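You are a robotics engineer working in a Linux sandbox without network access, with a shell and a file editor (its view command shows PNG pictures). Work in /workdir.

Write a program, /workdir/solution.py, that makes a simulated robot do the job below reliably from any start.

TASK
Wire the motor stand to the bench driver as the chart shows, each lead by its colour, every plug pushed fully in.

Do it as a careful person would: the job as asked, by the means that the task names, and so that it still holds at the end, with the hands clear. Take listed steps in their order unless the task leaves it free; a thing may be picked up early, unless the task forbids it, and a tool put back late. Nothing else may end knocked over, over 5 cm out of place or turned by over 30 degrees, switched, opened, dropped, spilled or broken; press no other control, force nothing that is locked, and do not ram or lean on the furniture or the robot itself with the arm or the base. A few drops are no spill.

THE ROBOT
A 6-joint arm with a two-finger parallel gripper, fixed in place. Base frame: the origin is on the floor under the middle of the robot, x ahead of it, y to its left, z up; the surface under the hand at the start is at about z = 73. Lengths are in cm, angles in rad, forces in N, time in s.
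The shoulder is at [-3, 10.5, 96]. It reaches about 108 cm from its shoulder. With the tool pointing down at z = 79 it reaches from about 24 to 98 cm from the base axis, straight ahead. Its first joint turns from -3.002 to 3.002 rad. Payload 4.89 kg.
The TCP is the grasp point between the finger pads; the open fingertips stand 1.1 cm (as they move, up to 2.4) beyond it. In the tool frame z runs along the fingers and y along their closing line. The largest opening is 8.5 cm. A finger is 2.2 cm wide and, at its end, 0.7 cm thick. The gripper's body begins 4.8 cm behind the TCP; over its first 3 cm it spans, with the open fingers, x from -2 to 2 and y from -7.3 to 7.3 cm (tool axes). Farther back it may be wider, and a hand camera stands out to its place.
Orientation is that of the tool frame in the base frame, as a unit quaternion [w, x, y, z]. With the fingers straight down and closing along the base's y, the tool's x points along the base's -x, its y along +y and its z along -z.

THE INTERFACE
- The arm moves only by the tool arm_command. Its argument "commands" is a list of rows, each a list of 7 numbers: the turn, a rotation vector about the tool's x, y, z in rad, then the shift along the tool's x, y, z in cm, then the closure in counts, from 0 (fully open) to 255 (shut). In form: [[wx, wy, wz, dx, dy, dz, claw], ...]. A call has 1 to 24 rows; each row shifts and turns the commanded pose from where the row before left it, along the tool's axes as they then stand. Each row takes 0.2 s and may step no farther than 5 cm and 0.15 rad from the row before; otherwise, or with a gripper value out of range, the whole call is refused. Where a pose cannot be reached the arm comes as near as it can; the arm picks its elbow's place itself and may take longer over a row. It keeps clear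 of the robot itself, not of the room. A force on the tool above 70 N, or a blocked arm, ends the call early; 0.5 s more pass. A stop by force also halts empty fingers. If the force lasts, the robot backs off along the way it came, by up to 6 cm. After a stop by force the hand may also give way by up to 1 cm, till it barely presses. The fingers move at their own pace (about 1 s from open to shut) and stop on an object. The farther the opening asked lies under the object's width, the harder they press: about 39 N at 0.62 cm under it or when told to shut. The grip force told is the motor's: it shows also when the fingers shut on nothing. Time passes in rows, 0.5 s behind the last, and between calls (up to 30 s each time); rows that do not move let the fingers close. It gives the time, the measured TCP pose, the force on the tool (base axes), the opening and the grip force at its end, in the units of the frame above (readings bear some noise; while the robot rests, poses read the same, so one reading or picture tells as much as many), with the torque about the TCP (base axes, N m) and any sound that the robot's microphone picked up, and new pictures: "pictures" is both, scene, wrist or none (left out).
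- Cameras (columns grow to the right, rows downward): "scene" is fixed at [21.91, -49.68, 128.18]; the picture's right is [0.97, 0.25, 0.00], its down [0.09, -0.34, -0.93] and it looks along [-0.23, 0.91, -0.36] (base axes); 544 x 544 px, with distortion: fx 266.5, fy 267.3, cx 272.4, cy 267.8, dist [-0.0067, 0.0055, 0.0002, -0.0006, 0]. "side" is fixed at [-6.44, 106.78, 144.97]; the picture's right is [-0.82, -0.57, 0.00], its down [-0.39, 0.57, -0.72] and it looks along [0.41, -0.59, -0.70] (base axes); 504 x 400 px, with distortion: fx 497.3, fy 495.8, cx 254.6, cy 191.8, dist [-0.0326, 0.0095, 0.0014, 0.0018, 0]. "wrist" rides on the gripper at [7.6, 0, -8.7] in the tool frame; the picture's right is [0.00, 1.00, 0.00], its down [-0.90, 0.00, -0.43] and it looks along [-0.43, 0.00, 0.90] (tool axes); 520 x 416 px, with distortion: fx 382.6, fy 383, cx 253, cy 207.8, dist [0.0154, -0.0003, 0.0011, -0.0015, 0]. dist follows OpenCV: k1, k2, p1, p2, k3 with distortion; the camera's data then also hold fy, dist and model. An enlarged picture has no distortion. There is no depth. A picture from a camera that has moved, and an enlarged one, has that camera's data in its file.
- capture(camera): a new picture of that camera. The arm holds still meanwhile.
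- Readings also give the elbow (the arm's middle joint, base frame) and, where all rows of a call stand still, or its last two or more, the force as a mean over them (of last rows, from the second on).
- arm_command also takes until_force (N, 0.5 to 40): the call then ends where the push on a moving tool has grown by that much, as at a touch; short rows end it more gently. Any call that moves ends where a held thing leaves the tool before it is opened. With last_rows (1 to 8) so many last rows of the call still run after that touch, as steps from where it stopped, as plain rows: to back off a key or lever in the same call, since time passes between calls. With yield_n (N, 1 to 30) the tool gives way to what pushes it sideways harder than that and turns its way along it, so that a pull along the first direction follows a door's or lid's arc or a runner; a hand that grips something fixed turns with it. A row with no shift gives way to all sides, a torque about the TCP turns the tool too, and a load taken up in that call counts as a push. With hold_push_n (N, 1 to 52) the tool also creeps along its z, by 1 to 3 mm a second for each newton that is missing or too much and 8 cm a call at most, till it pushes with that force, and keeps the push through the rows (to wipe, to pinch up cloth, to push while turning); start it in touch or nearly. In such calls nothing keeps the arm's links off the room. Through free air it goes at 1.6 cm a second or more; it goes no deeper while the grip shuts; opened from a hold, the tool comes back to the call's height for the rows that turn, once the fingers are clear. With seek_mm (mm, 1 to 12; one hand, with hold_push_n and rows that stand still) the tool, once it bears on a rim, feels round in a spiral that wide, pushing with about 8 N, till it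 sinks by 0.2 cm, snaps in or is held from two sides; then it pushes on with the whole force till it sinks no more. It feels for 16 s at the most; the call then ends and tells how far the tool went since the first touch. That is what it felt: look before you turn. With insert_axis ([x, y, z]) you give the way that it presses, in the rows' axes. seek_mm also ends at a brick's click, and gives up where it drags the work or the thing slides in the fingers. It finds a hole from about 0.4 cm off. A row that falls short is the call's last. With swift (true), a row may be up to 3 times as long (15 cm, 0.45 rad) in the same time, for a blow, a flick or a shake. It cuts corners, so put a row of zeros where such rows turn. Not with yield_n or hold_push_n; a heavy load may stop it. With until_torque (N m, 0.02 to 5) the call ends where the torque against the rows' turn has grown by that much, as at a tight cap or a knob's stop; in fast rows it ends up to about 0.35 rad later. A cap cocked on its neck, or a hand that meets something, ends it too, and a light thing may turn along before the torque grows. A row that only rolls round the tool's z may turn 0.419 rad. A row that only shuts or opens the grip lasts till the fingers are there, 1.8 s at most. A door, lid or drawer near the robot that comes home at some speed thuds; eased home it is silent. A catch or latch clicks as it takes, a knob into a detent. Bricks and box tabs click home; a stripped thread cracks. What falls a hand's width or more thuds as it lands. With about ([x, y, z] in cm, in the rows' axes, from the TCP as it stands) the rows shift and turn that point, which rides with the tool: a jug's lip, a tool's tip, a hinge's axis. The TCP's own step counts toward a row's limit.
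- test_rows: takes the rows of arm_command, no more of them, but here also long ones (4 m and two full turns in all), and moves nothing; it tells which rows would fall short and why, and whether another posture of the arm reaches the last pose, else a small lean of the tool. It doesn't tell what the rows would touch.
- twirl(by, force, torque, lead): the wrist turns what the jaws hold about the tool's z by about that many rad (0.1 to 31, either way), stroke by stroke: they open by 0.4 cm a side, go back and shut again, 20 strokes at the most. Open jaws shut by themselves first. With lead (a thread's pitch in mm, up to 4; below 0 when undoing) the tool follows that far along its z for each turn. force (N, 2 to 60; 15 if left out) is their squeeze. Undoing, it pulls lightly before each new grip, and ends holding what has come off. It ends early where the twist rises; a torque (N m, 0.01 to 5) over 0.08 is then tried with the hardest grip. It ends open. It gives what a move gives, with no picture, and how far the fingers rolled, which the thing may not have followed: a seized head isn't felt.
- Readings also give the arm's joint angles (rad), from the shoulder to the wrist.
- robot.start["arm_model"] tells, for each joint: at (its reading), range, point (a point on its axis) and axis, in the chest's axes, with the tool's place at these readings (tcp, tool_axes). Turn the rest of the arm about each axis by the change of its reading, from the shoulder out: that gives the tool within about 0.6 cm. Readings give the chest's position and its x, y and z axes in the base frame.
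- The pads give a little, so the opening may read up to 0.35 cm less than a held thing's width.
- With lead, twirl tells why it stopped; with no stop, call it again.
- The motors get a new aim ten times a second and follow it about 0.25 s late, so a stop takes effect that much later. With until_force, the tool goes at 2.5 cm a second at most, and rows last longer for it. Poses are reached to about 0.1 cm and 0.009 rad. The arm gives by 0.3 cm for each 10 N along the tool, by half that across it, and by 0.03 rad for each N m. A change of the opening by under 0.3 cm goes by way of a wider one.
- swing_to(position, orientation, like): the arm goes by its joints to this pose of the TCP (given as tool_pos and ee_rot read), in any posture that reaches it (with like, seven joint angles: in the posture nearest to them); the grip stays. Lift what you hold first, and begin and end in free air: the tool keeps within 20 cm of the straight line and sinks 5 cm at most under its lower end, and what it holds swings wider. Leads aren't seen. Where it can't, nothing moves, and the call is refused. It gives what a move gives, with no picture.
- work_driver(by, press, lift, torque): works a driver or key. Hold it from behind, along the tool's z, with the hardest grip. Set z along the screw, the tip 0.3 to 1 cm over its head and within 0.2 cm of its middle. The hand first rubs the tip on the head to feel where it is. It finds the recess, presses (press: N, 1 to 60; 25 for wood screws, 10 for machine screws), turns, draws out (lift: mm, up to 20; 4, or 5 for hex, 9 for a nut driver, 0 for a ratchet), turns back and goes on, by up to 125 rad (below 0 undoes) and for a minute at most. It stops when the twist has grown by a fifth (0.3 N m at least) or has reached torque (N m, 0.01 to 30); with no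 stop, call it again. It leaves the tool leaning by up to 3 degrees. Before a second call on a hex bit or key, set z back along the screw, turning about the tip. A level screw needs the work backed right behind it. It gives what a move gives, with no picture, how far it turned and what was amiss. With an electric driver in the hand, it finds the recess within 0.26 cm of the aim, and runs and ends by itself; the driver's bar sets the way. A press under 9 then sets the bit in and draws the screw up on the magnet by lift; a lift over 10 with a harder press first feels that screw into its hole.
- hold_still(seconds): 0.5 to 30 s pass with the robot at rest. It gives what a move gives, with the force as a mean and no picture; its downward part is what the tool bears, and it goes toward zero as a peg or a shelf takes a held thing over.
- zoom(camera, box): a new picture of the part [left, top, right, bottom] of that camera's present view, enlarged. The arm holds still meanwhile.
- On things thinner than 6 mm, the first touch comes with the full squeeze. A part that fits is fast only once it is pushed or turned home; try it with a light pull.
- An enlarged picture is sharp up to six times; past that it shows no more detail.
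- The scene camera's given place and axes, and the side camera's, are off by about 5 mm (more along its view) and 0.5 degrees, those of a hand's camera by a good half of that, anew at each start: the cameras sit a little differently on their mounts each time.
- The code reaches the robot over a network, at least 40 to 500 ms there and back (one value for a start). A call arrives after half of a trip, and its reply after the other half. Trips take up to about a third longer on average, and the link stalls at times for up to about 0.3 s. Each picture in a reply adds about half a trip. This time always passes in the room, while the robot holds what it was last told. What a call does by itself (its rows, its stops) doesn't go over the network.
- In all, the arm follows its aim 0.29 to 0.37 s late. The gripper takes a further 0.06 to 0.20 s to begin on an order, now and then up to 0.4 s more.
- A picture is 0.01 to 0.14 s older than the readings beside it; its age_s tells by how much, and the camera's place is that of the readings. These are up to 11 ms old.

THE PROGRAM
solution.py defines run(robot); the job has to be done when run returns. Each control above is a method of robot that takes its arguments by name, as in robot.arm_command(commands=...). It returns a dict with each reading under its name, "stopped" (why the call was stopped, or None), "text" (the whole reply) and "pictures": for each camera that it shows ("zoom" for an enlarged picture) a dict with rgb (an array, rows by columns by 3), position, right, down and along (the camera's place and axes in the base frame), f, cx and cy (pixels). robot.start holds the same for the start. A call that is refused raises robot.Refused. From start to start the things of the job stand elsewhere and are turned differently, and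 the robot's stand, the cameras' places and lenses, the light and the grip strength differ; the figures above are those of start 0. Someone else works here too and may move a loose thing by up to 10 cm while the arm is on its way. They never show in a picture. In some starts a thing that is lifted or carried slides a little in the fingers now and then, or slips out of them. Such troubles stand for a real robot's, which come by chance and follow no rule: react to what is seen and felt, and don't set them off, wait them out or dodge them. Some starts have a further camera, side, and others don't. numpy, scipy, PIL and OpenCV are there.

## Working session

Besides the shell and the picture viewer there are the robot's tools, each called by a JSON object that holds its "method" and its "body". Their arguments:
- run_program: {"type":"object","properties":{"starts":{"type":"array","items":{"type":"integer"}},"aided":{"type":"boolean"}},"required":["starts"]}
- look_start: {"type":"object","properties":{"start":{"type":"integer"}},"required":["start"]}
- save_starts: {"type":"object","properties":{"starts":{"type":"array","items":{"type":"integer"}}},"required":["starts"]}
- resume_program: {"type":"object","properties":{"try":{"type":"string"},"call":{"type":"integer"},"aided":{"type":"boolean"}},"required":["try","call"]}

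Start 0 reads:
clock: 0.0
tool_pos: [31.83, 39.87, 101.81]
ee_rot: [0.0, -0.001, 1.0, 0.0]
wrist_force: [-0.8, -0.2, 0.0]
torque: [-0.02, -0.01, 0.0]
width: 8.54
finger_force: 0.0
joint angles: [0.709, -0.037, 0.0, 1.932, 1.895, 1.571, 0.709]
elbow: [4.52, -0.39, 138.31]
chest position: [0.01, -0.02, 95.99]
chest axes: [[1.0, 0.0004, 0.0], [-0.0004, 1.0, 0.0], [0.0, 0.0, 1.0]]
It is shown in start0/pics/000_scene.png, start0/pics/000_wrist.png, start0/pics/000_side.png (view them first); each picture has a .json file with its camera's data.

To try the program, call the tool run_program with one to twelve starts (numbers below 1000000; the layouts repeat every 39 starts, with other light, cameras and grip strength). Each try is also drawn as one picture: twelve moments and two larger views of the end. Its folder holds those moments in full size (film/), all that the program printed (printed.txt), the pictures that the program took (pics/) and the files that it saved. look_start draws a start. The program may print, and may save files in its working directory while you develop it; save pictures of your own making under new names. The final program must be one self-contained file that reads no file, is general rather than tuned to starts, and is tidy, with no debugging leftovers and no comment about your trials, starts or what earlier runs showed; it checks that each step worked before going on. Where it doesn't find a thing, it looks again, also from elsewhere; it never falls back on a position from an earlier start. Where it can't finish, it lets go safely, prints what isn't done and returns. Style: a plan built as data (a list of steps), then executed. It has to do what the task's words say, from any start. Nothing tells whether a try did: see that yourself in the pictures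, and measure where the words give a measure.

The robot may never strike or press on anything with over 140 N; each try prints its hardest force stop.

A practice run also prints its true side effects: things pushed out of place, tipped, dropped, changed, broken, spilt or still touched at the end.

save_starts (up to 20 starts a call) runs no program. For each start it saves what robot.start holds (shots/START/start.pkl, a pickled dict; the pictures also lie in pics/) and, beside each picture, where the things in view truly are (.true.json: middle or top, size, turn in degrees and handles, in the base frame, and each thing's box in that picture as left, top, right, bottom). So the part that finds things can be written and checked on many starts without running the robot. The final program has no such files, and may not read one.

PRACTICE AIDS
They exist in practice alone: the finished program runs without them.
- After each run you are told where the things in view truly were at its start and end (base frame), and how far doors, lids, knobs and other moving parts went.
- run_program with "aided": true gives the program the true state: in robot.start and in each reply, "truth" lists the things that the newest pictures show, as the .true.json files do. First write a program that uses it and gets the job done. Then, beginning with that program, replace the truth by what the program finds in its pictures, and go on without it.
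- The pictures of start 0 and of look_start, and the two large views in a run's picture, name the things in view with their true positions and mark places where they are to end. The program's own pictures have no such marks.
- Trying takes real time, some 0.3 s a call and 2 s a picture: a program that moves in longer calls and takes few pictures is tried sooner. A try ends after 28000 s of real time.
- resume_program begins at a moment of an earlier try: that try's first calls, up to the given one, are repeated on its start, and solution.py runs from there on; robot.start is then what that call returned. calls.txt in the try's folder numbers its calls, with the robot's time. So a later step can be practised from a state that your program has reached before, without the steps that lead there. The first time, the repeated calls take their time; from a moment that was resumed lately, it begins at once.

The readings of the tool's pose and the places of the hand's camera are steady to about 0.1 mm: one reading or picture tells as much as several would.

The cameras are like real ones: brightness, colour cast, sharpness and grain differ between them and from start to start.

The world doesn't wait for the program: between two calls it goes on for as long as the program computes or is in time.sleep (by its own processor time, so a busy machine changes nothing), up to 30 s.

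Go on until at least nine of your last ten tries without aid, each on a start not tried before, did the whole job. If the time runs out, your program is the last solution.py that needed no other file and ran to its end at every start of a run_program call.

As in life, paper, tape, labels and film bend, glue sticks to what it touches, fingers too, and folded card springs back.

```bash
cd /workdir; ls -laR . | head -50; cat start0/pics/*.json; nproc; free -g; python3 -V
```

```text
.:
total 16
drwxr-xr-x  4 agent agent 4096 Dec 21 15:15 .
drwxr-xr-x 22 root  root  4096 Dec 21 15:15 ..
drwxr-xr-x  2 agent agent 4096 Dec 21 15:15 pics
drwxr-xr-x  3 agent agent 4096 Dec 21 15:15 start0

./pics:
total 8
drwxr-xr-x 2 agent agent 4096 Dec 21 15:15 .
drwxr-xr-x 4 agent agent 4096 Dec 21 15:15 ..

./start0:
total 12
drwxr-xr-x 3 agent agent 4096 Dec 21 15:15 .
drwxr-xr-x 4 agent agent 4096 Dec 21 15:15 ..
drwxr-xr-x 2 agent agent 4096 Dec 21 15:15 pics

./start0/pics:
total 976
drwxr-xr-x 2 agent agent   4096 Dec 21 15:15 .
drwxr-xr-x 3 agent agent   4096 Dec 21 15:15 ..
-rw-r--r-- 1 agent agent    275 Jan  1  1970 000_scene.json
-rw-r--r-- 1 agent agent 395753 Jan  1  1970 000_scene.png
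-rw-r--r-- 1 agent agent    275 Jan  1  1970 000_side.json
-rw-r--r-- 1 agent agent 310604 Jan  1  1970 000_side.png
-rw-r--r-- 1 agent agent    270 Jan  1  1970 000_wrist.json
-rw-r--r-- 1 agent agent 269184 Jan  1  1970 000_wrist.png
{"position": [21.91, -49.68, 128.18], "right": [0.9692, 0.2464, 0.0], "down": [0.0877, -0.3448, -0.9346], "along": [-0.2303, 0.9057, -0.3558], "f": 266.5, "cx": 272.4, "cy": 267.8, "fy": 267.3, "dist": [-0.0067, 0.0055, 0.0002, -0.0006, 0], "model": "radial", "age_s": 0.129}{"position": [-6.44, 106.78, 144.97], "right": [-0.8245, -0.5658, 0.0], "down": [-0.394, 0.5742, -0.7177], "along": [0.4061, -0.5918, -0.6963], "f": 497.3, "cx": 254.6, "cy": 191.8, "fy": 495.8, "dist": [-0.0326, 0.0095, 0.0014, 0.0018, 0], "model": "radial", "age_s": 0.098}{"position": [24.21, 39.8, 110.41], "right": [-0.0007, 1.0, -0.0004], "down": [0.9031, 0.0007, 0.4294], "along": [0.4294, -0.0, -0.9031], "f": 382.6, "cx": 253.0, "cy": 207.8, "fy": 383.0, "dist": [0.0154, -0.0003, 0.0011, -0.0015, 0], "model": "radial", "age_s": 0.128}2
               total        used        free      shared  buff/cache   available
Mem:               3           0           3           0           0           3
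Swap:              0           0           0
Python 3.13.15
```

View /workdir/start0/pics/000_scene.png

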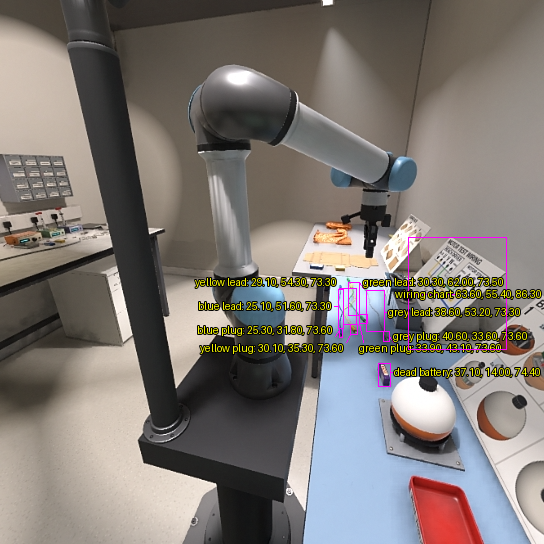

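View /workdir/start0/pics/000_wrist.png

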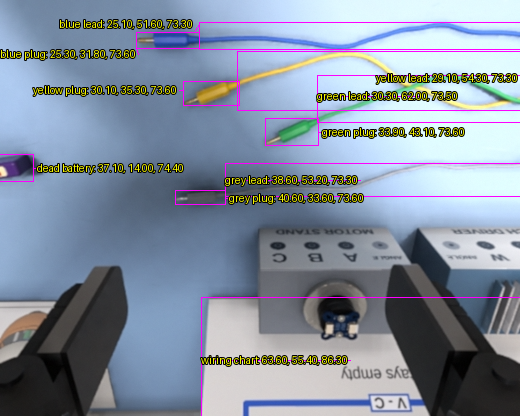

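View /workdir/start0/pics/000_side.png

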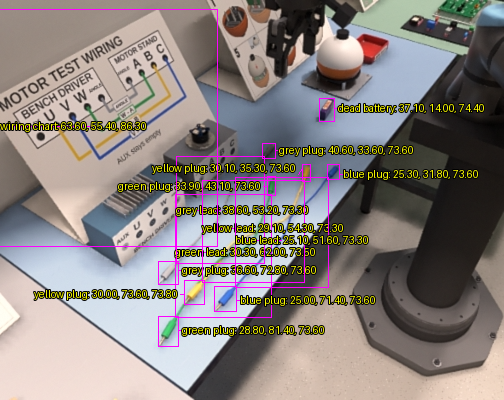

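{"method": "save_starts", "body": {"starts": [0,1,2,3,4,5,6,7,8,9,10,11,12,13,14,15,16,17,18,19]}}

```text
shots/0: start.pkl, pics/000_scene.true.json, pics/000_wrist.true.json, pics/000_side.true.json
shots/1: start.pkl, pics/000_scene.true.json, pics/000_wrist.true.json, pics/000_side.true.json
shots/2: start.pkl, pics/000_scene.true.json, pics/000_wrist.true.json, pics/000_side.true.json
shots/3: start.pkl, pics/000_scene.true.json, pics/000_wrist.true.json, pics/000_side.true.json
shots/4: start.pkl, pics/000_scene.true.json, pics/000_wrist.true.json, pics/000_side.true.json
shots/5: start.pkl, pics/000_scene.true.json, pics/000_wrist.true.json, pics/000_side.true.json
shots/6: start.pkl, pics/000_scene.true.json, pics/000_wrist.true.json, pics/000_side.true.json
shots/7: start.pkl, pics/000_scene.true.json, pics/000_wrist.true.json, pics/000_side.true.json
shots/8: start.pkl, pics/000_scene.true.json, pics/000_wrist.true.json, pics/000_side.true.json
shots/9: start.pkl, pics/000_scene.true.json, pics/000_wrist.true.json, pics/000_side.true.json
shots/10: start.pkl, pics/000_scene.true.json, pics/000_wrist.true.json, pics/000_side.true.json
shots/11: start.pkl, pics/000_scene.true.json, pics/000_wrist.true.json, pics/000_side.true.json
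shots/12: start.pkl, pics/000_scene.true.json, pics/000_wrist.true.json, pics/000_side.true.json
shots/13: start.pkl, pics/000_scene.true.json, pics/000_wrist.true.json, pics/000_side.true.json
shots/14: start.pkl, pics/000_scene.true.json, pics/000_wrist.true.json, pics/000_side.true.json
shots/15: start.pkl, pics/000_scene.true.json, pics/000_wrist.true.json, pics/000_side.true.json
shots/16: start.pkl, pics/000_scene.true.json, pics/000_wrist.true.json, pics/000_side.true.json
shots/17: start.pkl, pics/000_scene.true.json, pics/000_wrist.true.json, pics/000_side.true.json
shots/18: start.pkl, pics/000_scene.true.json, pics/000_wrist.true.json, pics/000_side.true.json
shots/19: start.pkl, pics/000_scene.true.json, pics/000_wrist.true.json, pics/000_side.true.json
```

{"method": "look_start", "body": {"start": 1}}

```text
clock: 0.0
tool_pos: [22.8, 36.77, 105.06]
ee_rot: [0.0, 0.0, 1.0, 0.0]
wrist_force: [-0.6, 0.4, 0.1]
torque: [-0.01, -0.02, 0.0]
width: 8.52
finger_force: 0.1
joint angles: [0.805, -0.243, 0.0, 2.019, 1.775, 1.571, 0.805]
elbow: [-1.59, -6.94, 137.19]
chest position: [-0.0, 0.02, 95.98]
chest axes: [[1.0, 0.0, 0.0], [0.0, 1.0, 0.0], [0.0, 0.0, 1.0]]
pictures: runs/002_start1/pics/000_scene.png, runs/002_start1/pics/000_wrist.png, runs/002_start1/pics/000_side.png
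```

{"method": "save_starts", "body": {"starts": [20,21,22,23,24,25,26,27,28,29,30,31,32,33,34,35,36,37,38]}}

```text
shots/20: start.pkl, pics/000_scene.true.json, pics/000_wrist.true.json, pics/000_side.true.json
shots/21: start.pkl, pics/000_scene.true.json, pics/000_wrist.true.json, pics/000_side.true.json
shots/22: start.pkl, pics/000_scene.true.json, pics/000_wrist.true.json, pics/000_side.true.json
shots/23: start.pkl, pics/000_scene.true.json, pics/000_wrist.true.json, pics/000_side.true.json
shots/24: start.pkl, pics/000_scene.true.json, pics/000_wrist.true.json, pics/000_side.true.json
shots/25: start.pkl, pics/000_scene.true.json, pics/000_wrist.true.json, pics/000_side.true.json
shots/26: start.pkl, pics/000_scene.true.json, pics/000_wrist.true.json, pics/000_side.true.json
shots/27: start.pkl, pics/000_scene.true.json, pics/000_wrist.true.json, pics/000_side.true.json
shots/28: start.pkl, pics/000_scene.true.json, pics/000_wrist.true.json, pics/000_side.true.json
shots/29: start.pkl, pics/000_scene.true.json, pics/000_wrist.true.json, pics/000_side.true.json
shots/30: start.pkl, pics/000_scene.true.json, pics/000_wrist.true.json, pics/000_side.true.json
shots/31: start.pkl, pics/000_scene.true.json, pics/000_wrist.true.json, pics/000_side.true.json
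shots/32: start.pkl, pics/000_scene.true.json, pics/000_wrist.true.json, pics/000_side.true.json
shots/33: start.pkl, pics/000_scene.true.json, pics/000_wrist.true.json, pics/000_side.true.json
shots/34: start.pkl, pics/000_scene.true.json, pics/000_wrist.true.json, pics/000_side.true.json
shots/35: start.pkl, pics/000_scene.true.json, pics/000_wrist.true.json, pics/000_side.true.json
shots/36: start.pkl, pics/000_scene.true.json, pics/000_wrist.true.json, pics/000_side.true.json
shots/37: start.pkl, pics/000_scene.true.json, pics/000_wrist.true.json, pics/000_side.true.json
shots/38: start.pkl, pics/000_scene.true.json, pics/000_wrist.true.json, pics/000_side.true.json
```

```bash
cd /workdir; ls shots/0 shots/0/pics; for f in shots/0/pics/*.true.json; do echo $f; cat $f; echo; done; python3 -c "
import pickle
d=pickle.load(open('shots/0/start.pkl','rb'))
for k,v in d.items():
    if k=='pictures':
        for c,p in v.items(): print(c,{a:(b.shape if hasattr(b,'shape') and a=='rgb' else b) for a,b in p.items()})
    else: print(k,repr(v))
"; pip list 2>/dev/null
```

```text
shots/0:
pics
start.pkl

shots/0/pics:
000_scene.json
000_scene.png
000_scene.true.json
000_side.json
000_side.png
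000_side.true.json
000_wrist.json
000_wrist.png
000_wrist.true.json
shots/0/pics/000_scene.true.json
{"time_s": 0.0, "things": [{"name": "green lead", "centre": [30.3, 62.0, 73.5], "corners": [[29.5, 78.5, 73.6], [32.6, 45.8, 73.6], [32.6, 45.8, 73.6], [29.5, 78.5, 73.6]], "top_z": 73.9, "box": [348, 282, 359, 315]}, {"name": "green plug", "centre": [28.8, 81.4, 73.6], "size": [1.2, 1.2, 4.6], "yaw": -167.0, "tilt": 91, "foot_top_z": [72.7, 74.5]}, {"name": "green plug", "centre": [33.9, 43.1, 73.6], "size": [1.2, 1.2, 4.6], "yaw": 25.0, "tilt": 90, "foot_top_z": [72.8, 74.5], "box": [359, 314, 367, 323]}, {"name": "grey lead", "centre": [38.6, 53.2, 73.3], "corners": [[36.9, 70.0, 73.6], [40.3, 36.5, 73.6], [40.3, 36.5, 73.6], [36.9, 70.0, 73.6]], "top_z": 73.6, "box": [366, 290, 384, 331]}, {"name": "grey plug", "centre": [36.6, 72.8, 73.6], "size": [1.2, 1.2, 4.4], "yaw": -22.0, "tilt": 90, "foot_top_z": [73.0, 74.2]}, {"name": "grey plug", "centre": [40.6, 33.6, 73.6], "size": [1.2, 1.2, 4.4], "yaw": -112.0, "tilt": 90, "foot_top_z": [73.0, 74.2], "box": [383, 331, 389, 341]}, {"name": "yellow lead", "centre": [29.1, 54.3, 73.3], "corners": [[29.1, 38.1, 73.6], [29.1, 38.1, 73.6], [30.3, 70.6, 73.6], [30.3, 70.6, 73.6]], "top_z": 73.6, "box": [343, 288, 356, 324]}, {"name": "yellow plug", "centre": [30.0, 73.6, 73.8], "size": [1.2, 1.2, 4.6], "yaw": -167.0, "tilt": 94, "foot_top_z": [72.9, 74.7]}, {"name": "yellow plug", "centre": [30.1, 35.3, 73.6], "size": [1.2, 1.2, 4.6], "yaw": 19.0, "tilt": 90, "foot_top_z": [73.0, 74.2], "box": [350, 324, 357, 334]}, {"name": "blue lead", "centre": [25.1, 51.6, 73.3], "corners": [[25.0, 68.4, 73.6], [25.3, 34.8, 73.6], [25.3, 34.8, 73.6], [25.0, 68.4, 73.6]], "top_z": 73.6, "box": [338, 289, 343, 328]}, {"name": "blue plug", "centre":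 [25.0, 71.4, 73.6], "size": [1.2, 1.2, 4.6], "yaw": -31.0, "tilt": 90, "foot_top_z": [73.0, 74.2]}, {"name": "blue plug", "centre": [25.3, 31.8, 73.6], "size": [1.2, 1.2, 4.6], "yaw": -97.0, "tilt": 90, "foot_top_z": [73.0, 74.2], "box": [339, 328, 342, 337]}, {"name": "dead battery", "centre": [37.1, 14.0, 74.4], "size": [6.3, 1.6, 2.8], "yaw": -82.0, "tilt": 0, "foot_top_z": [73.0, 75.8], "box": [378, 363, 390, 386]}, {"name": "wiring chart", "centre": [63.6, 55.4, 86.3], "size": [42.0, 19.3, 26.5], "yaw": -90.0, "tilt": 0, "foot_top_z": [73.0, 99.5], "box": [408, 237, 506, 349]}]}
shots/0/pics/000_side.true.json
{"time_s": 0.0, "things": [{"name": "green lead", "centre": [30.3, 62.0, 73.5], "corners": [[29.5, 78.5, 73.6], [32.6, 45.8, 73.6], [32.6, 45.8, 73.6], [29.5, 78.5, 73.6]], "top_z": 73.9, "box": [175, 194, 271, 317]}, {"name": "green plug", "centre": [28.8, 81.4, 73.6], "size": [1.2, 1.2, 4.6], "yaw": -167.0, "tilt": 91, "foot_top_z": [72.7, 74.5], "box": [158, 316, 178, 346]}, {"name": "green plug", "centre": [33.9, 43.1, 73.6], "size": [1.2, 1.2, 4.6], "yaw": 25.0, "tilt": 90, "foot_top_z": [72.8, 74.5], "box": [267, 176, 275, 195]}, {"name": "grey lead", "centre": [38.6, 53.2, 73.3], "corners": [[36.9, 70.0, 73.6], [40.3, 36.5, 73.6], [40.3, 36.5, 73.6], [36.9, 70.0, 73.6]], "top_z": 73.6, "box": [176, 156, 264, 263]}, {"name": "grey plug", "centre": [36.6, 72.8, 73.6], "size": [1.2, 1.2, 4.4], "yaw": -22.0, "tilt": 90, "foot_top_z": [73.0, 74.2], "box": [158, 261, 178, 284]}, {"name": "grey plug", "centre": [40.6, 33.6, 73.6], "size": [1.2, 1.2, 4.4], "yaw": -112.0, "tilt": 90, "foot_top_z": [73.0, 74.2], "box": [262, 143, 275, 158]}, {"name": "yellow lead", "centre": [29.1, 54.3, 73.3], "corners": [[29.1, 38.1, 73.6], [29.1, 38.1, 73.6], [30.3, 70.6, 73.6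], [30.3, 70.6, 73.6]], "top_z": 73.6, "box": [202, 180, 304, 282]}, {"name": "yellow plug", "centre": [30.0, 73.6, 73.8], "size": [1.2, 1.2, 4.6], "yaw": -167.0, "tilt": 94, "foot_top_z": [72.9, 74.7], "box": [184, 280, 204, 304]}, {"name": "yellow plug", "centre": [30.1, 35.3, 73.6], "size": [1.2, 1.2, 4.6], "yaw": 19.0, "tilt": 90, "foot_top_z": [73.0, 74.2], "box": [302, 164, 310, 181]}, {"name": "blue lead", "centre": [25.1, 51.6, 73.3], "corners": [[25.0, 68.4, 73.6], [25.3, 34.8, 73.6], [25.3, 34.8, 73.6], [25.0, 68.4, 73.6]], "top_z": 73.6, "box": [235, 177, 328, 287]}, {"name": "blue plug", "centre": [25.0, 71.4, 73.6], "size": [1.2, 1.2, 4.6], "yaw": -31.0, "tilt": 90, "foot_top_z": [73.0, 74.2], "box": [214, 286, 236, 311]}, {"name": "blue plug", "centre": [25.3, 31.8, 73.6], "size": [1.2, 1.2, 4.6], "yaw": -97.0, "tilt": 90, "foot_top_z": [73.0, 74.2], "box": [327, 164, 339, 179]}, {"name": "dead battery", "centre": [37.1, 14.0, 74.4], "size": [6.3, 1.6, 2.8], "yaw": -82.0, "tilt": 0, "foot_top_z": [73.0, 75.8], "box": [319, 98, 334, 121]}, {"name": "wiring chart", "centre": [63.6, 55.4, 86.3], "size": [42.0, 19.3, 26.5], "yaw": -90.0, "tilt": 0, "foot_top_z": [73.0, 99.5], "box": [-13, 9, 217, 246]}]}
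shots/0/pics/000_wrist.true.json
{"time_s": 0.0, "things": [{"name": "green lead", "centre": [30.3, 62.0, 73.5], "corners": [[29.5, 78.5, 73.6], [32.6, 45.8, 73.6], [32.6, 45.8, 73.6], [29.5, 78.5, 73.6]], "top_z": 73.9, "box": [317, 75, 523, 122]}, {"name": "green plug", "centre": [28.8, 81.4, 73.6], "size": [1.2, 1.2, 4.6], "yaw": -167.0, "tilt": 91, "foot_top_z": [72.7, 74.5]}, {"name": "green plug", "centre": [33.9, 43.1, 73.6], "size": [1.2, 1.2, 4.6], "yaw": 25.0, "tilt": 90, "foot_top_z": [72.8, 74.5], "box": [265, 118, 318, 145]}, {"name": "grey lead", "centre": [38.6, 53.2, 73.3], "corners": [[36.9, 70.0, 73.6], [40.3, 36.5, 73.6], [40.3, 36.5, 73.6], [36.9, 70.0, 73.6]], "top_z": 73.6, "box": [225, 163, 522, 196]}, {"name": "grey plug", "centre": [36.6, 72.8, 73.6], "size": [1.2, 1.2, 4.4], "yaw": -22.0, "tilt": 90, "foot_top_z": [73.0, 74.2]}, {"name": "grey plug", "centre": [40.6, 33.6, 73.6], "size": [1.2, 1.2, 4.4], "yaw": -112.0, "tilt": 90, "foot_top_z": [73.0, 74.2], "box": [175, 190, 225, 204]}, {"name": "yellow lead", "centre": [29.1, 54.3, 73.3], "corners": [[29.1, 38.1, 73.6], [29.1, 38.1, 73.6], [30.3, 70.6, 73.6], [30.3, 70.6, 73.6]], "top_z": 73.6, "box": [237, 51, 523, 110]}, {"name": "yellow plug", "centre": [30.0, 73.6, 73.8], "size": [1.2, 1.2, 4.6], "yaw": -167.0, "tilt": 94, "foot_top_z": [72.9, 74.7]}, {"name": "yellow plug", "centre": [30.1, 35.3, 73.6], "size": [1.2, 1.2, 4.6], "yaw": 19.0, "tilt": 90, "foot_top_z": [73.0, 74.2], "box": [183, 81, 239, 105]}, {"name": "blue lead", "centre": [25.1, 51.6, 73.3], "corners": [[25.0, 68.4, 73.6], [25.3, 34.8, 73.6], [25.3, 34.8, 73.6], [25.0, 68.4, 73.6]], "top_z": 73.6, "box": [199, 22, 523, 49]}, {"name": "blue plug", "centre": [25.0, 71.4, 73.6], "size": [1.2, 1.2, 4.6], "yaw": -31.0, "tilt":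 90, "foot_top_z": [73.0, 74.2]}, {"name": "blue plug", "centre": [25.3, 31.8, 73.6], "size": [1.2, 1.2, 4.6], "yaw": -97.0, "tilt": 90, "foot_top_z": [73.0, 74.2], "box": [136, 32, 199, 48]}, {"name": "dead battery", "centre": [37.1, 14.0, 74.4], "size": [6.3, 1.6, 2.8], "yaw": -82.0, "tilt": 0, "foot_top_z": [73.0, 75.8], "box": [-18, 154, 33, 181]}, {"name": "wiring chart", "centre": [63.6, 55.4, 86.3], "size": [42.0, 19.3, 26.5], "yaw": -90.0, "tilt": 0, "foot_top_z": [73.0, 99.5], "box": [201, 297, 524, 426]}]}
stopped None
text 'clock: 0.0\ntool_pos: [31.83, 39.87, 101.81]\nee_rot: [0.0, -0.001, 1.0, 0.0]\nwrist_force: [-0.8, -0.2, 0.0]\ntorque: [-0.02, -0.01, 0.0]\nwidth: 8.54\nfinger_force: 0.0\njoint angles: [0.709, -0.037, 0.0, 1.932, 1.895, 1.571, 0.709]\nelbow: [4.52, -0.39, 138.31]\nchest position: [0.01, -0.02, 95.99]\nchest axes: [[1.0, 0.0004, 0.0], [-0.0004, 1.0, 0.0], [0.0, 0.0, 1.0]]'
clock 0.0
tool_pos [31.83, 39.87, 101.81]
ee_rot [0.0, -0.001, 1.0, 0.0]
wrist_force [-0.8, -0.2, 0.0]
torque [-0.02, -0.01, 0.0]
width 8.54
finger_force 0.0
joint angles [0.709, -0.037, 0.0, 1.932, 1.895, 1.571, 0.709]
elbow [4.52, -0.39, 138.31]
chest position [0.01, -0.02, 95.99]
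chest axes [[1.0, 0.0004, 0.0], [-0.0004, 1.0, 0.0], [0.0, 0.0, 1.0]]
scene {'position': array([ 21.91, -49.68, 128.18]), 'right': array([0.9692, 0.2464, 0.    ]), 'down': array([ 0.0877, -0.3448, -0.9346]), 'along': array([-0.2303,  0.9057, -0.3558]), 'f': 266.5, 'cx': 272.4, 'cy': 267.8, 'fy': 267.3, 'dist': array([-0.0067,  0.0055,  0.0002, -0.0006,  0.    ]), 'model': 'radial', 'age_s': 0.129, 'rgb': (544, 544, 3)}
wrist {'position': array([ 24.21,  39.8 , 110.41]), 'right': array([-7.e-04,  1.e+00, -4.e-04]), 'down': array([9.031e-01, 7.000e-04, 4.294e-01]), 'along': array([ 0.4294, -0.    , -0.9031]), 'f': 382.6, 'cx': 253.0, 'cy': 207.8, 'fy': 383.0, 'dist': array([ 0.0154, -0.0003,  0.0011, -0.0015,  0.    ]), 'model': 'radial', 'age_s': 0.128, 'rgb': (416, 520, 3)}
side {'position': array([ -6.44, 106.78, 144.97]), 'right': array([-0.8245, -0.5658,  0.    ]), 'down': array([-0.394 ,  0.5742, -0.7177]), 'along': array([ 0.4061, -0.5918, -0.6963]), 'f': 497.3, 'cx': 254.6, 'cy': 191.8, 'fy': 495.8, 'dist': array([-0.0326,  0.0095,  0.0014,  0.0018,  0.    ]), 'model': 'radial', 'age_s': 0.098, 'rgb': (400, 504, 3)}
arm_model {'at': [0.70913, -0.03735, 0.0, 1.9319, 1.89473, 1.57097, 0.70791], 'range': [[-2.96706, 2.96706], [-1.65806, 1.95477], [0.0, 0.0], [0.03491, 2.86234], [-1.15192, 4.76475], [-2.96706, 2.96706], [-3.05433, 3.05433]], 'point': [[6.0, 0.0, 0.0], [-2.99, 10.47, 0.0], [-2.99, 10.47, 0.0], [4.34, -0.5, 42.47], [32.54, 23.7, 30.0], [24.27, 33.34, 30.0], [31.86, 39.85, 20.0]], 'axis': [[0.0, 0.0, 1.0], [-0.6512, 0.7589, 0.0], [0.0, 0.0, 0.0], [-0.6512, 0.7589, 0.0], [0.6512, -0.7589, 0.0], [-0.7589, -0.6512, -0.0001], [0.0002, -0.0001, -1.0]], 'slides': [False, False, False, False, False, False, False], 'tcp': [31.87, 39.85, 5.8], 'tool_axes': [[-1.0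, -0.0013, -0.0002], [-0.0013, 1.0, -0.0001], [0.0002, -0.0001, -1.0]]}
```

```bash
cd /workdir; mkdir -p tmp; cat > tmp/mont.py <<'E'
import sys,cv2,numpy as np
def mont(files,cols,out,scale=1.0,labels=None):
    ims=[cv2.imread(f) if isinstance(f,str) else f for f in files]
    h=max(i.shape[0] for i in ims);w=max(i.shape[1] for i in ims)
    rows=(len(ims)+cols-1)//cols
    M=np.zeros((rows*h,cols*w,3),np.uint8)
    for k,i in enumerate(ims):
        y,x=(k//cols)*h,(k%cols)*w
        M[y:y+i.shape[0],x:x+i.shape[1]]=i
        if labels: cv2.putText(M,str(labels[k]),(x+4,y+18),0,0.6,(0,0,255),2)
    if scale!=1: M=cv2.resize(M,None,fx=scale,fy=scale,interpolation=cv2.INTER_AREA if scale<1 else cv2.INTER_CUBIC)
    cv2.imwrite(out,M)
if __name__=='__main__':
    mont(sys.argv[4:],int(sys.argv[2]),sys.argv[1],float(sys.argv[3]),[f.split('/')[-1][:-4] for f in sys.argv[4:]])
E
cd tmp; python3 -c "
from mont import *
mont([f'../shots/{i}/pics/000_side.png' for i in range(12)],4,'m1.png',1,list(range(12)))
mont([f'../shots/{i}/pics/000_wrist.png' for i in range(12)],4,'m2.png',1,list(range(12)))
mont([f'../shots/{i}/pics/000_scene.png' for i in range(12)],4,'m3.png',0.8,list(range(12)))
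"
```

```text
(no output)
```

View /workdir/tmp/m1.png

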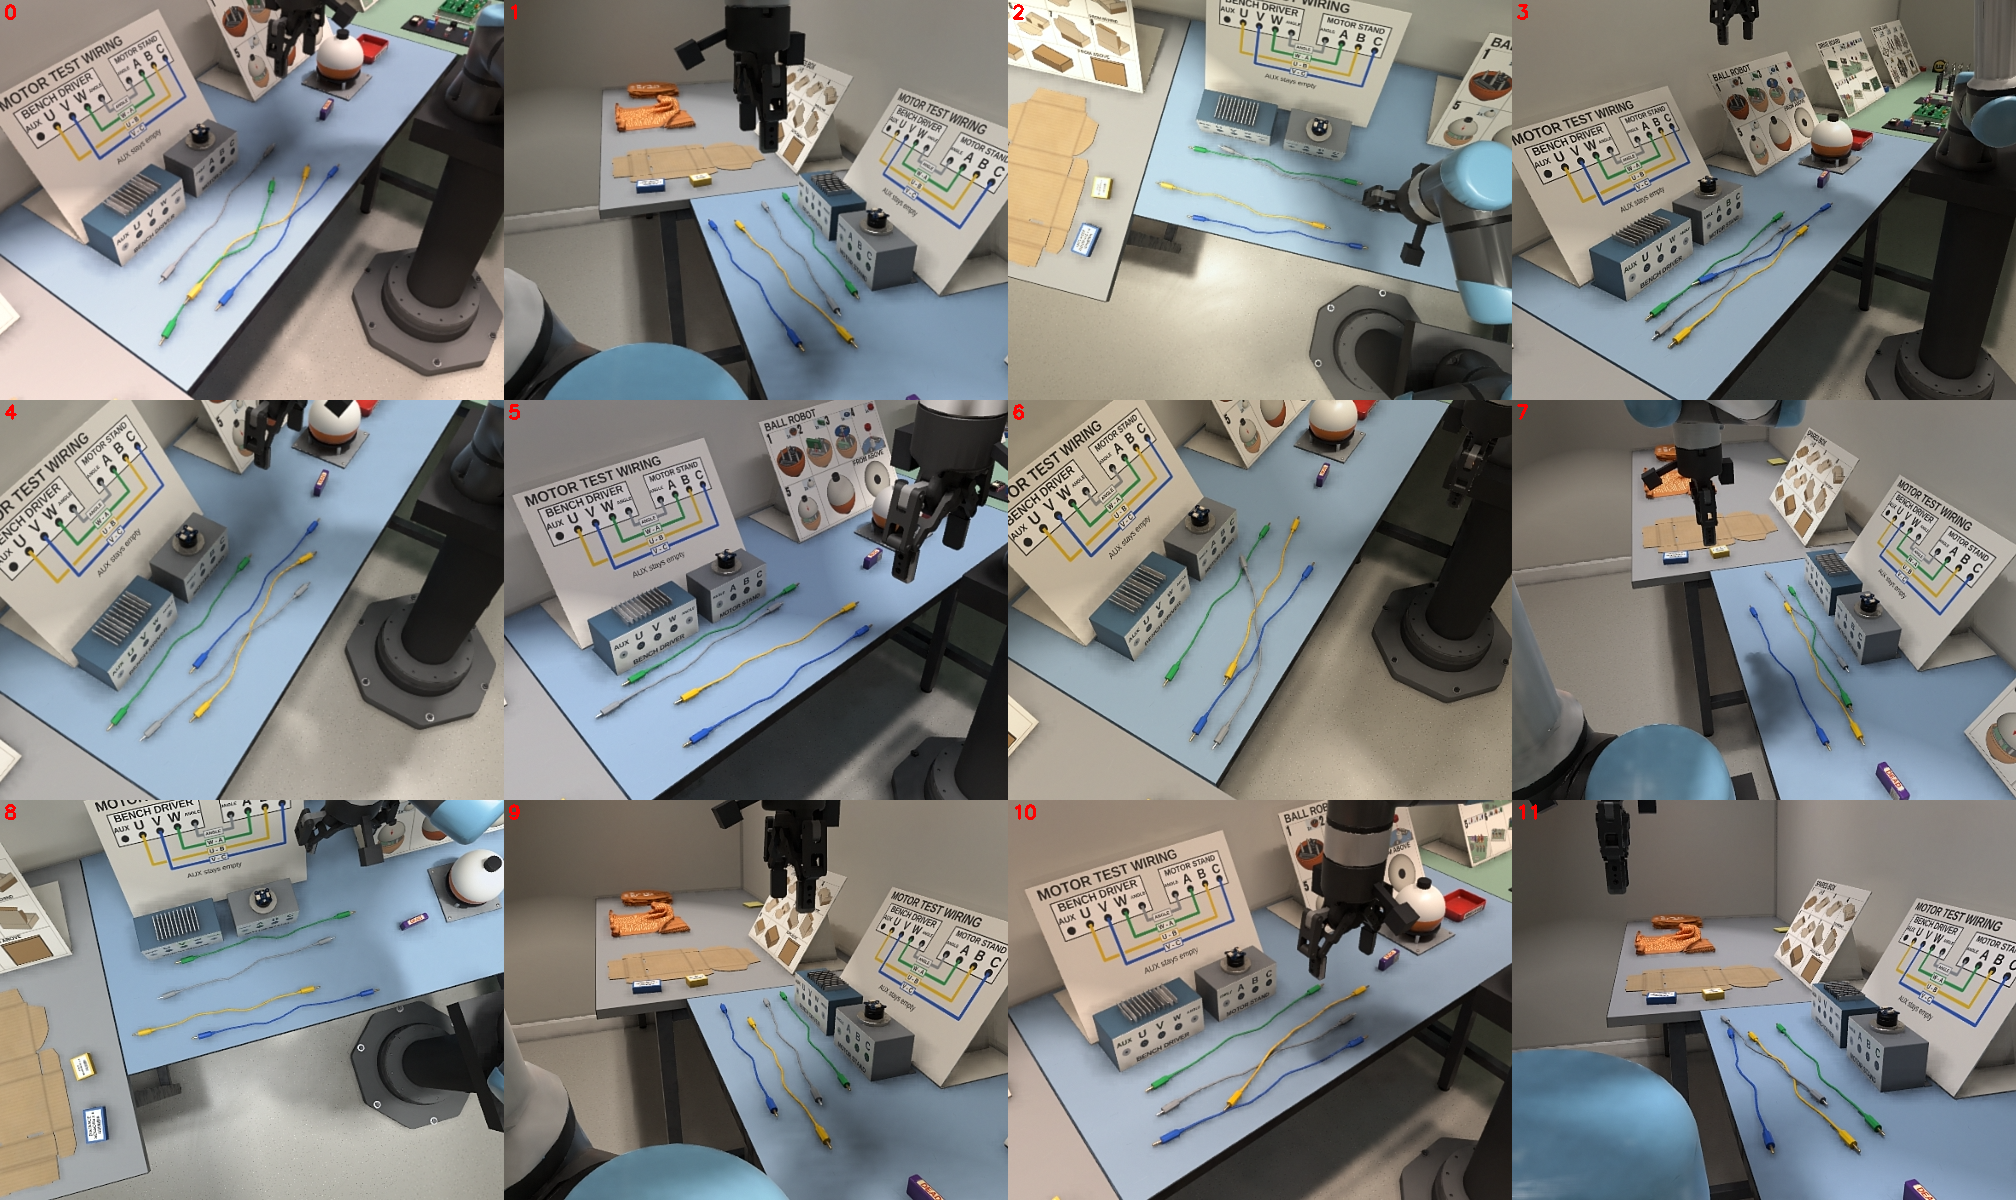

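View /workdir/tmp/m2.png

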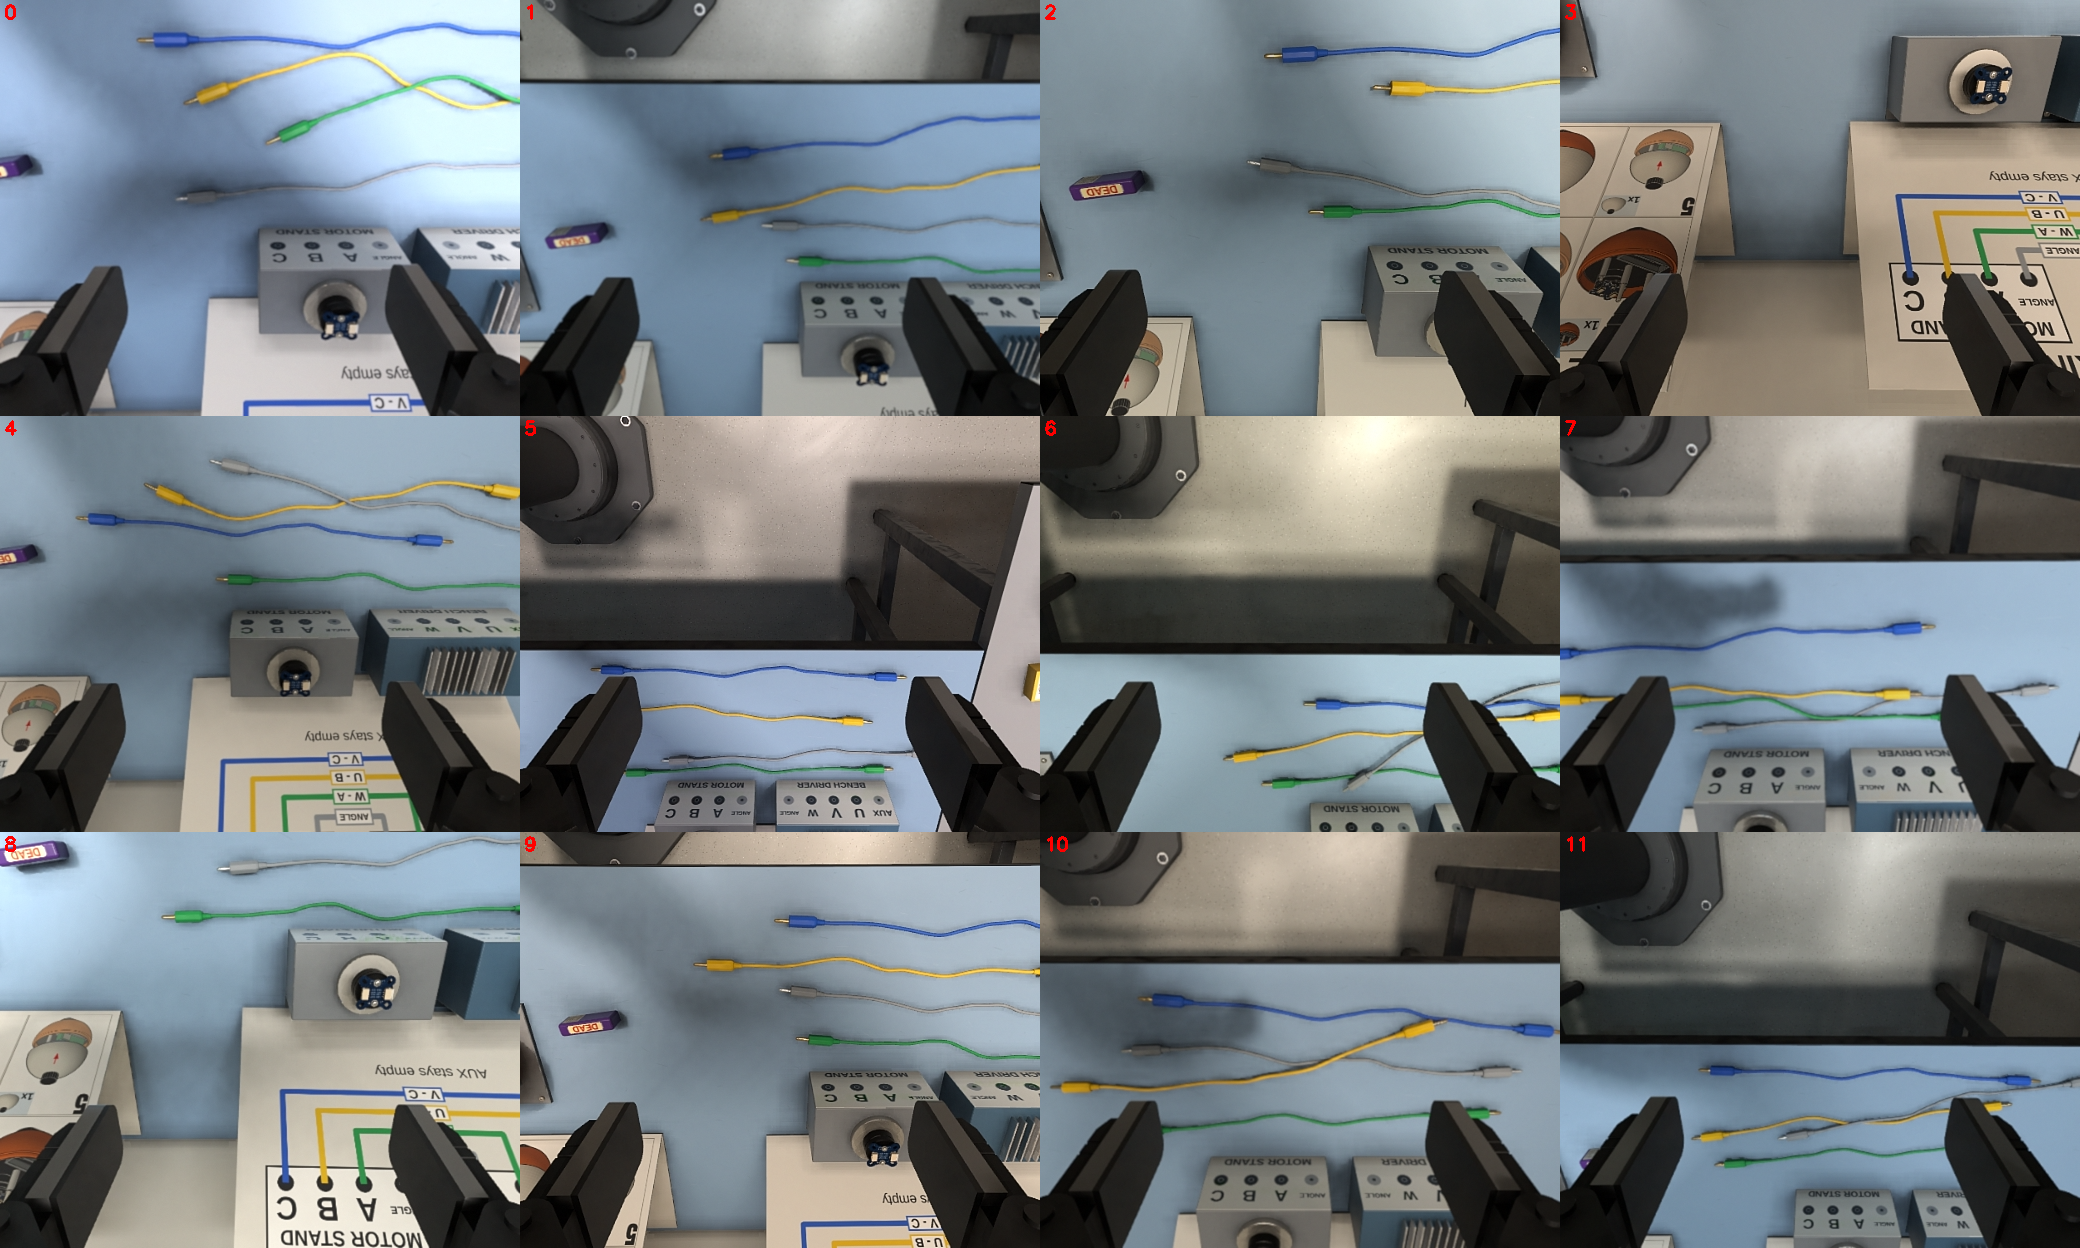

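```bash
cd /workdir/tmp; python3 -c "
from mont import *
import os
L=[i for i in range(12,39) if os.path.exists(f'../shots/{i}/pics/000_side.png')]
print(L)
mont([f'../shots/{i}/pics/000_side.png' for i in L[:14]],5,'m1.png',0.8,L[:14])
mont([f'../shots/{i}/pics/000_side.png' for i in L[14:]],5,'m2.png',0.8,L[14:])
"
cd ..; python3 - <<'E'
import json,pickle,numpy as np
for i in range(39):
    d=pickle.load(open(f'shots/{i}/start.pkl','rb'))
    T={}
    for c in ['scene','wrist','side']:
        for t in json.load(open(f'shots/{i}/pics/000_{c}.true.json'))['things']:
            T[(t['name'],tuple(t['centre']))]=t
    ch=[t for k,t in T.items() if k[0]=='wiring chart']
    pl=[t for k,t in T.items() if 'plug' in k[0]]
    oth=[(k[0],k[1]) for k,t in T.items() if 'plug' not in k[0] and 'lead' not in k[0] and 'chart' not in k[0]]
    P=np.array([t['centre'] for t in pl])
    w=d['pictures']['wrist'] if 'pictures' in d else d['wrist']
    print(i,d['tool_pos'],d['chest position'],ch[0]['centre'],ch[0]['yaw'],len(pl),P.min(0),P.max(0),w['f'],w['rgb'].shape,oth)
E
```

```text
[12, 13, 14, 15, 16, 17, 18, 19, 20, 21, 22, 23, 24, 25, 26, 27, 28, 29, 30, 31, 32, 33, 34, 35, 36, 37, 38]
0 [31.83, 39.87, 101.81] [0.01, -0.02, 95.99] [63.6, 55.4, 86.3] -90.0 8 [25.  31.8 73.6] [40.6 81.4 73.8] 382.6 (416, 520, 3) [('dead battery', (37.1, 14.0, 74.4))]Traceback (most recent call last):
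  File "<stdin>", line 13, in <module>
IndexError: list index out of range
```

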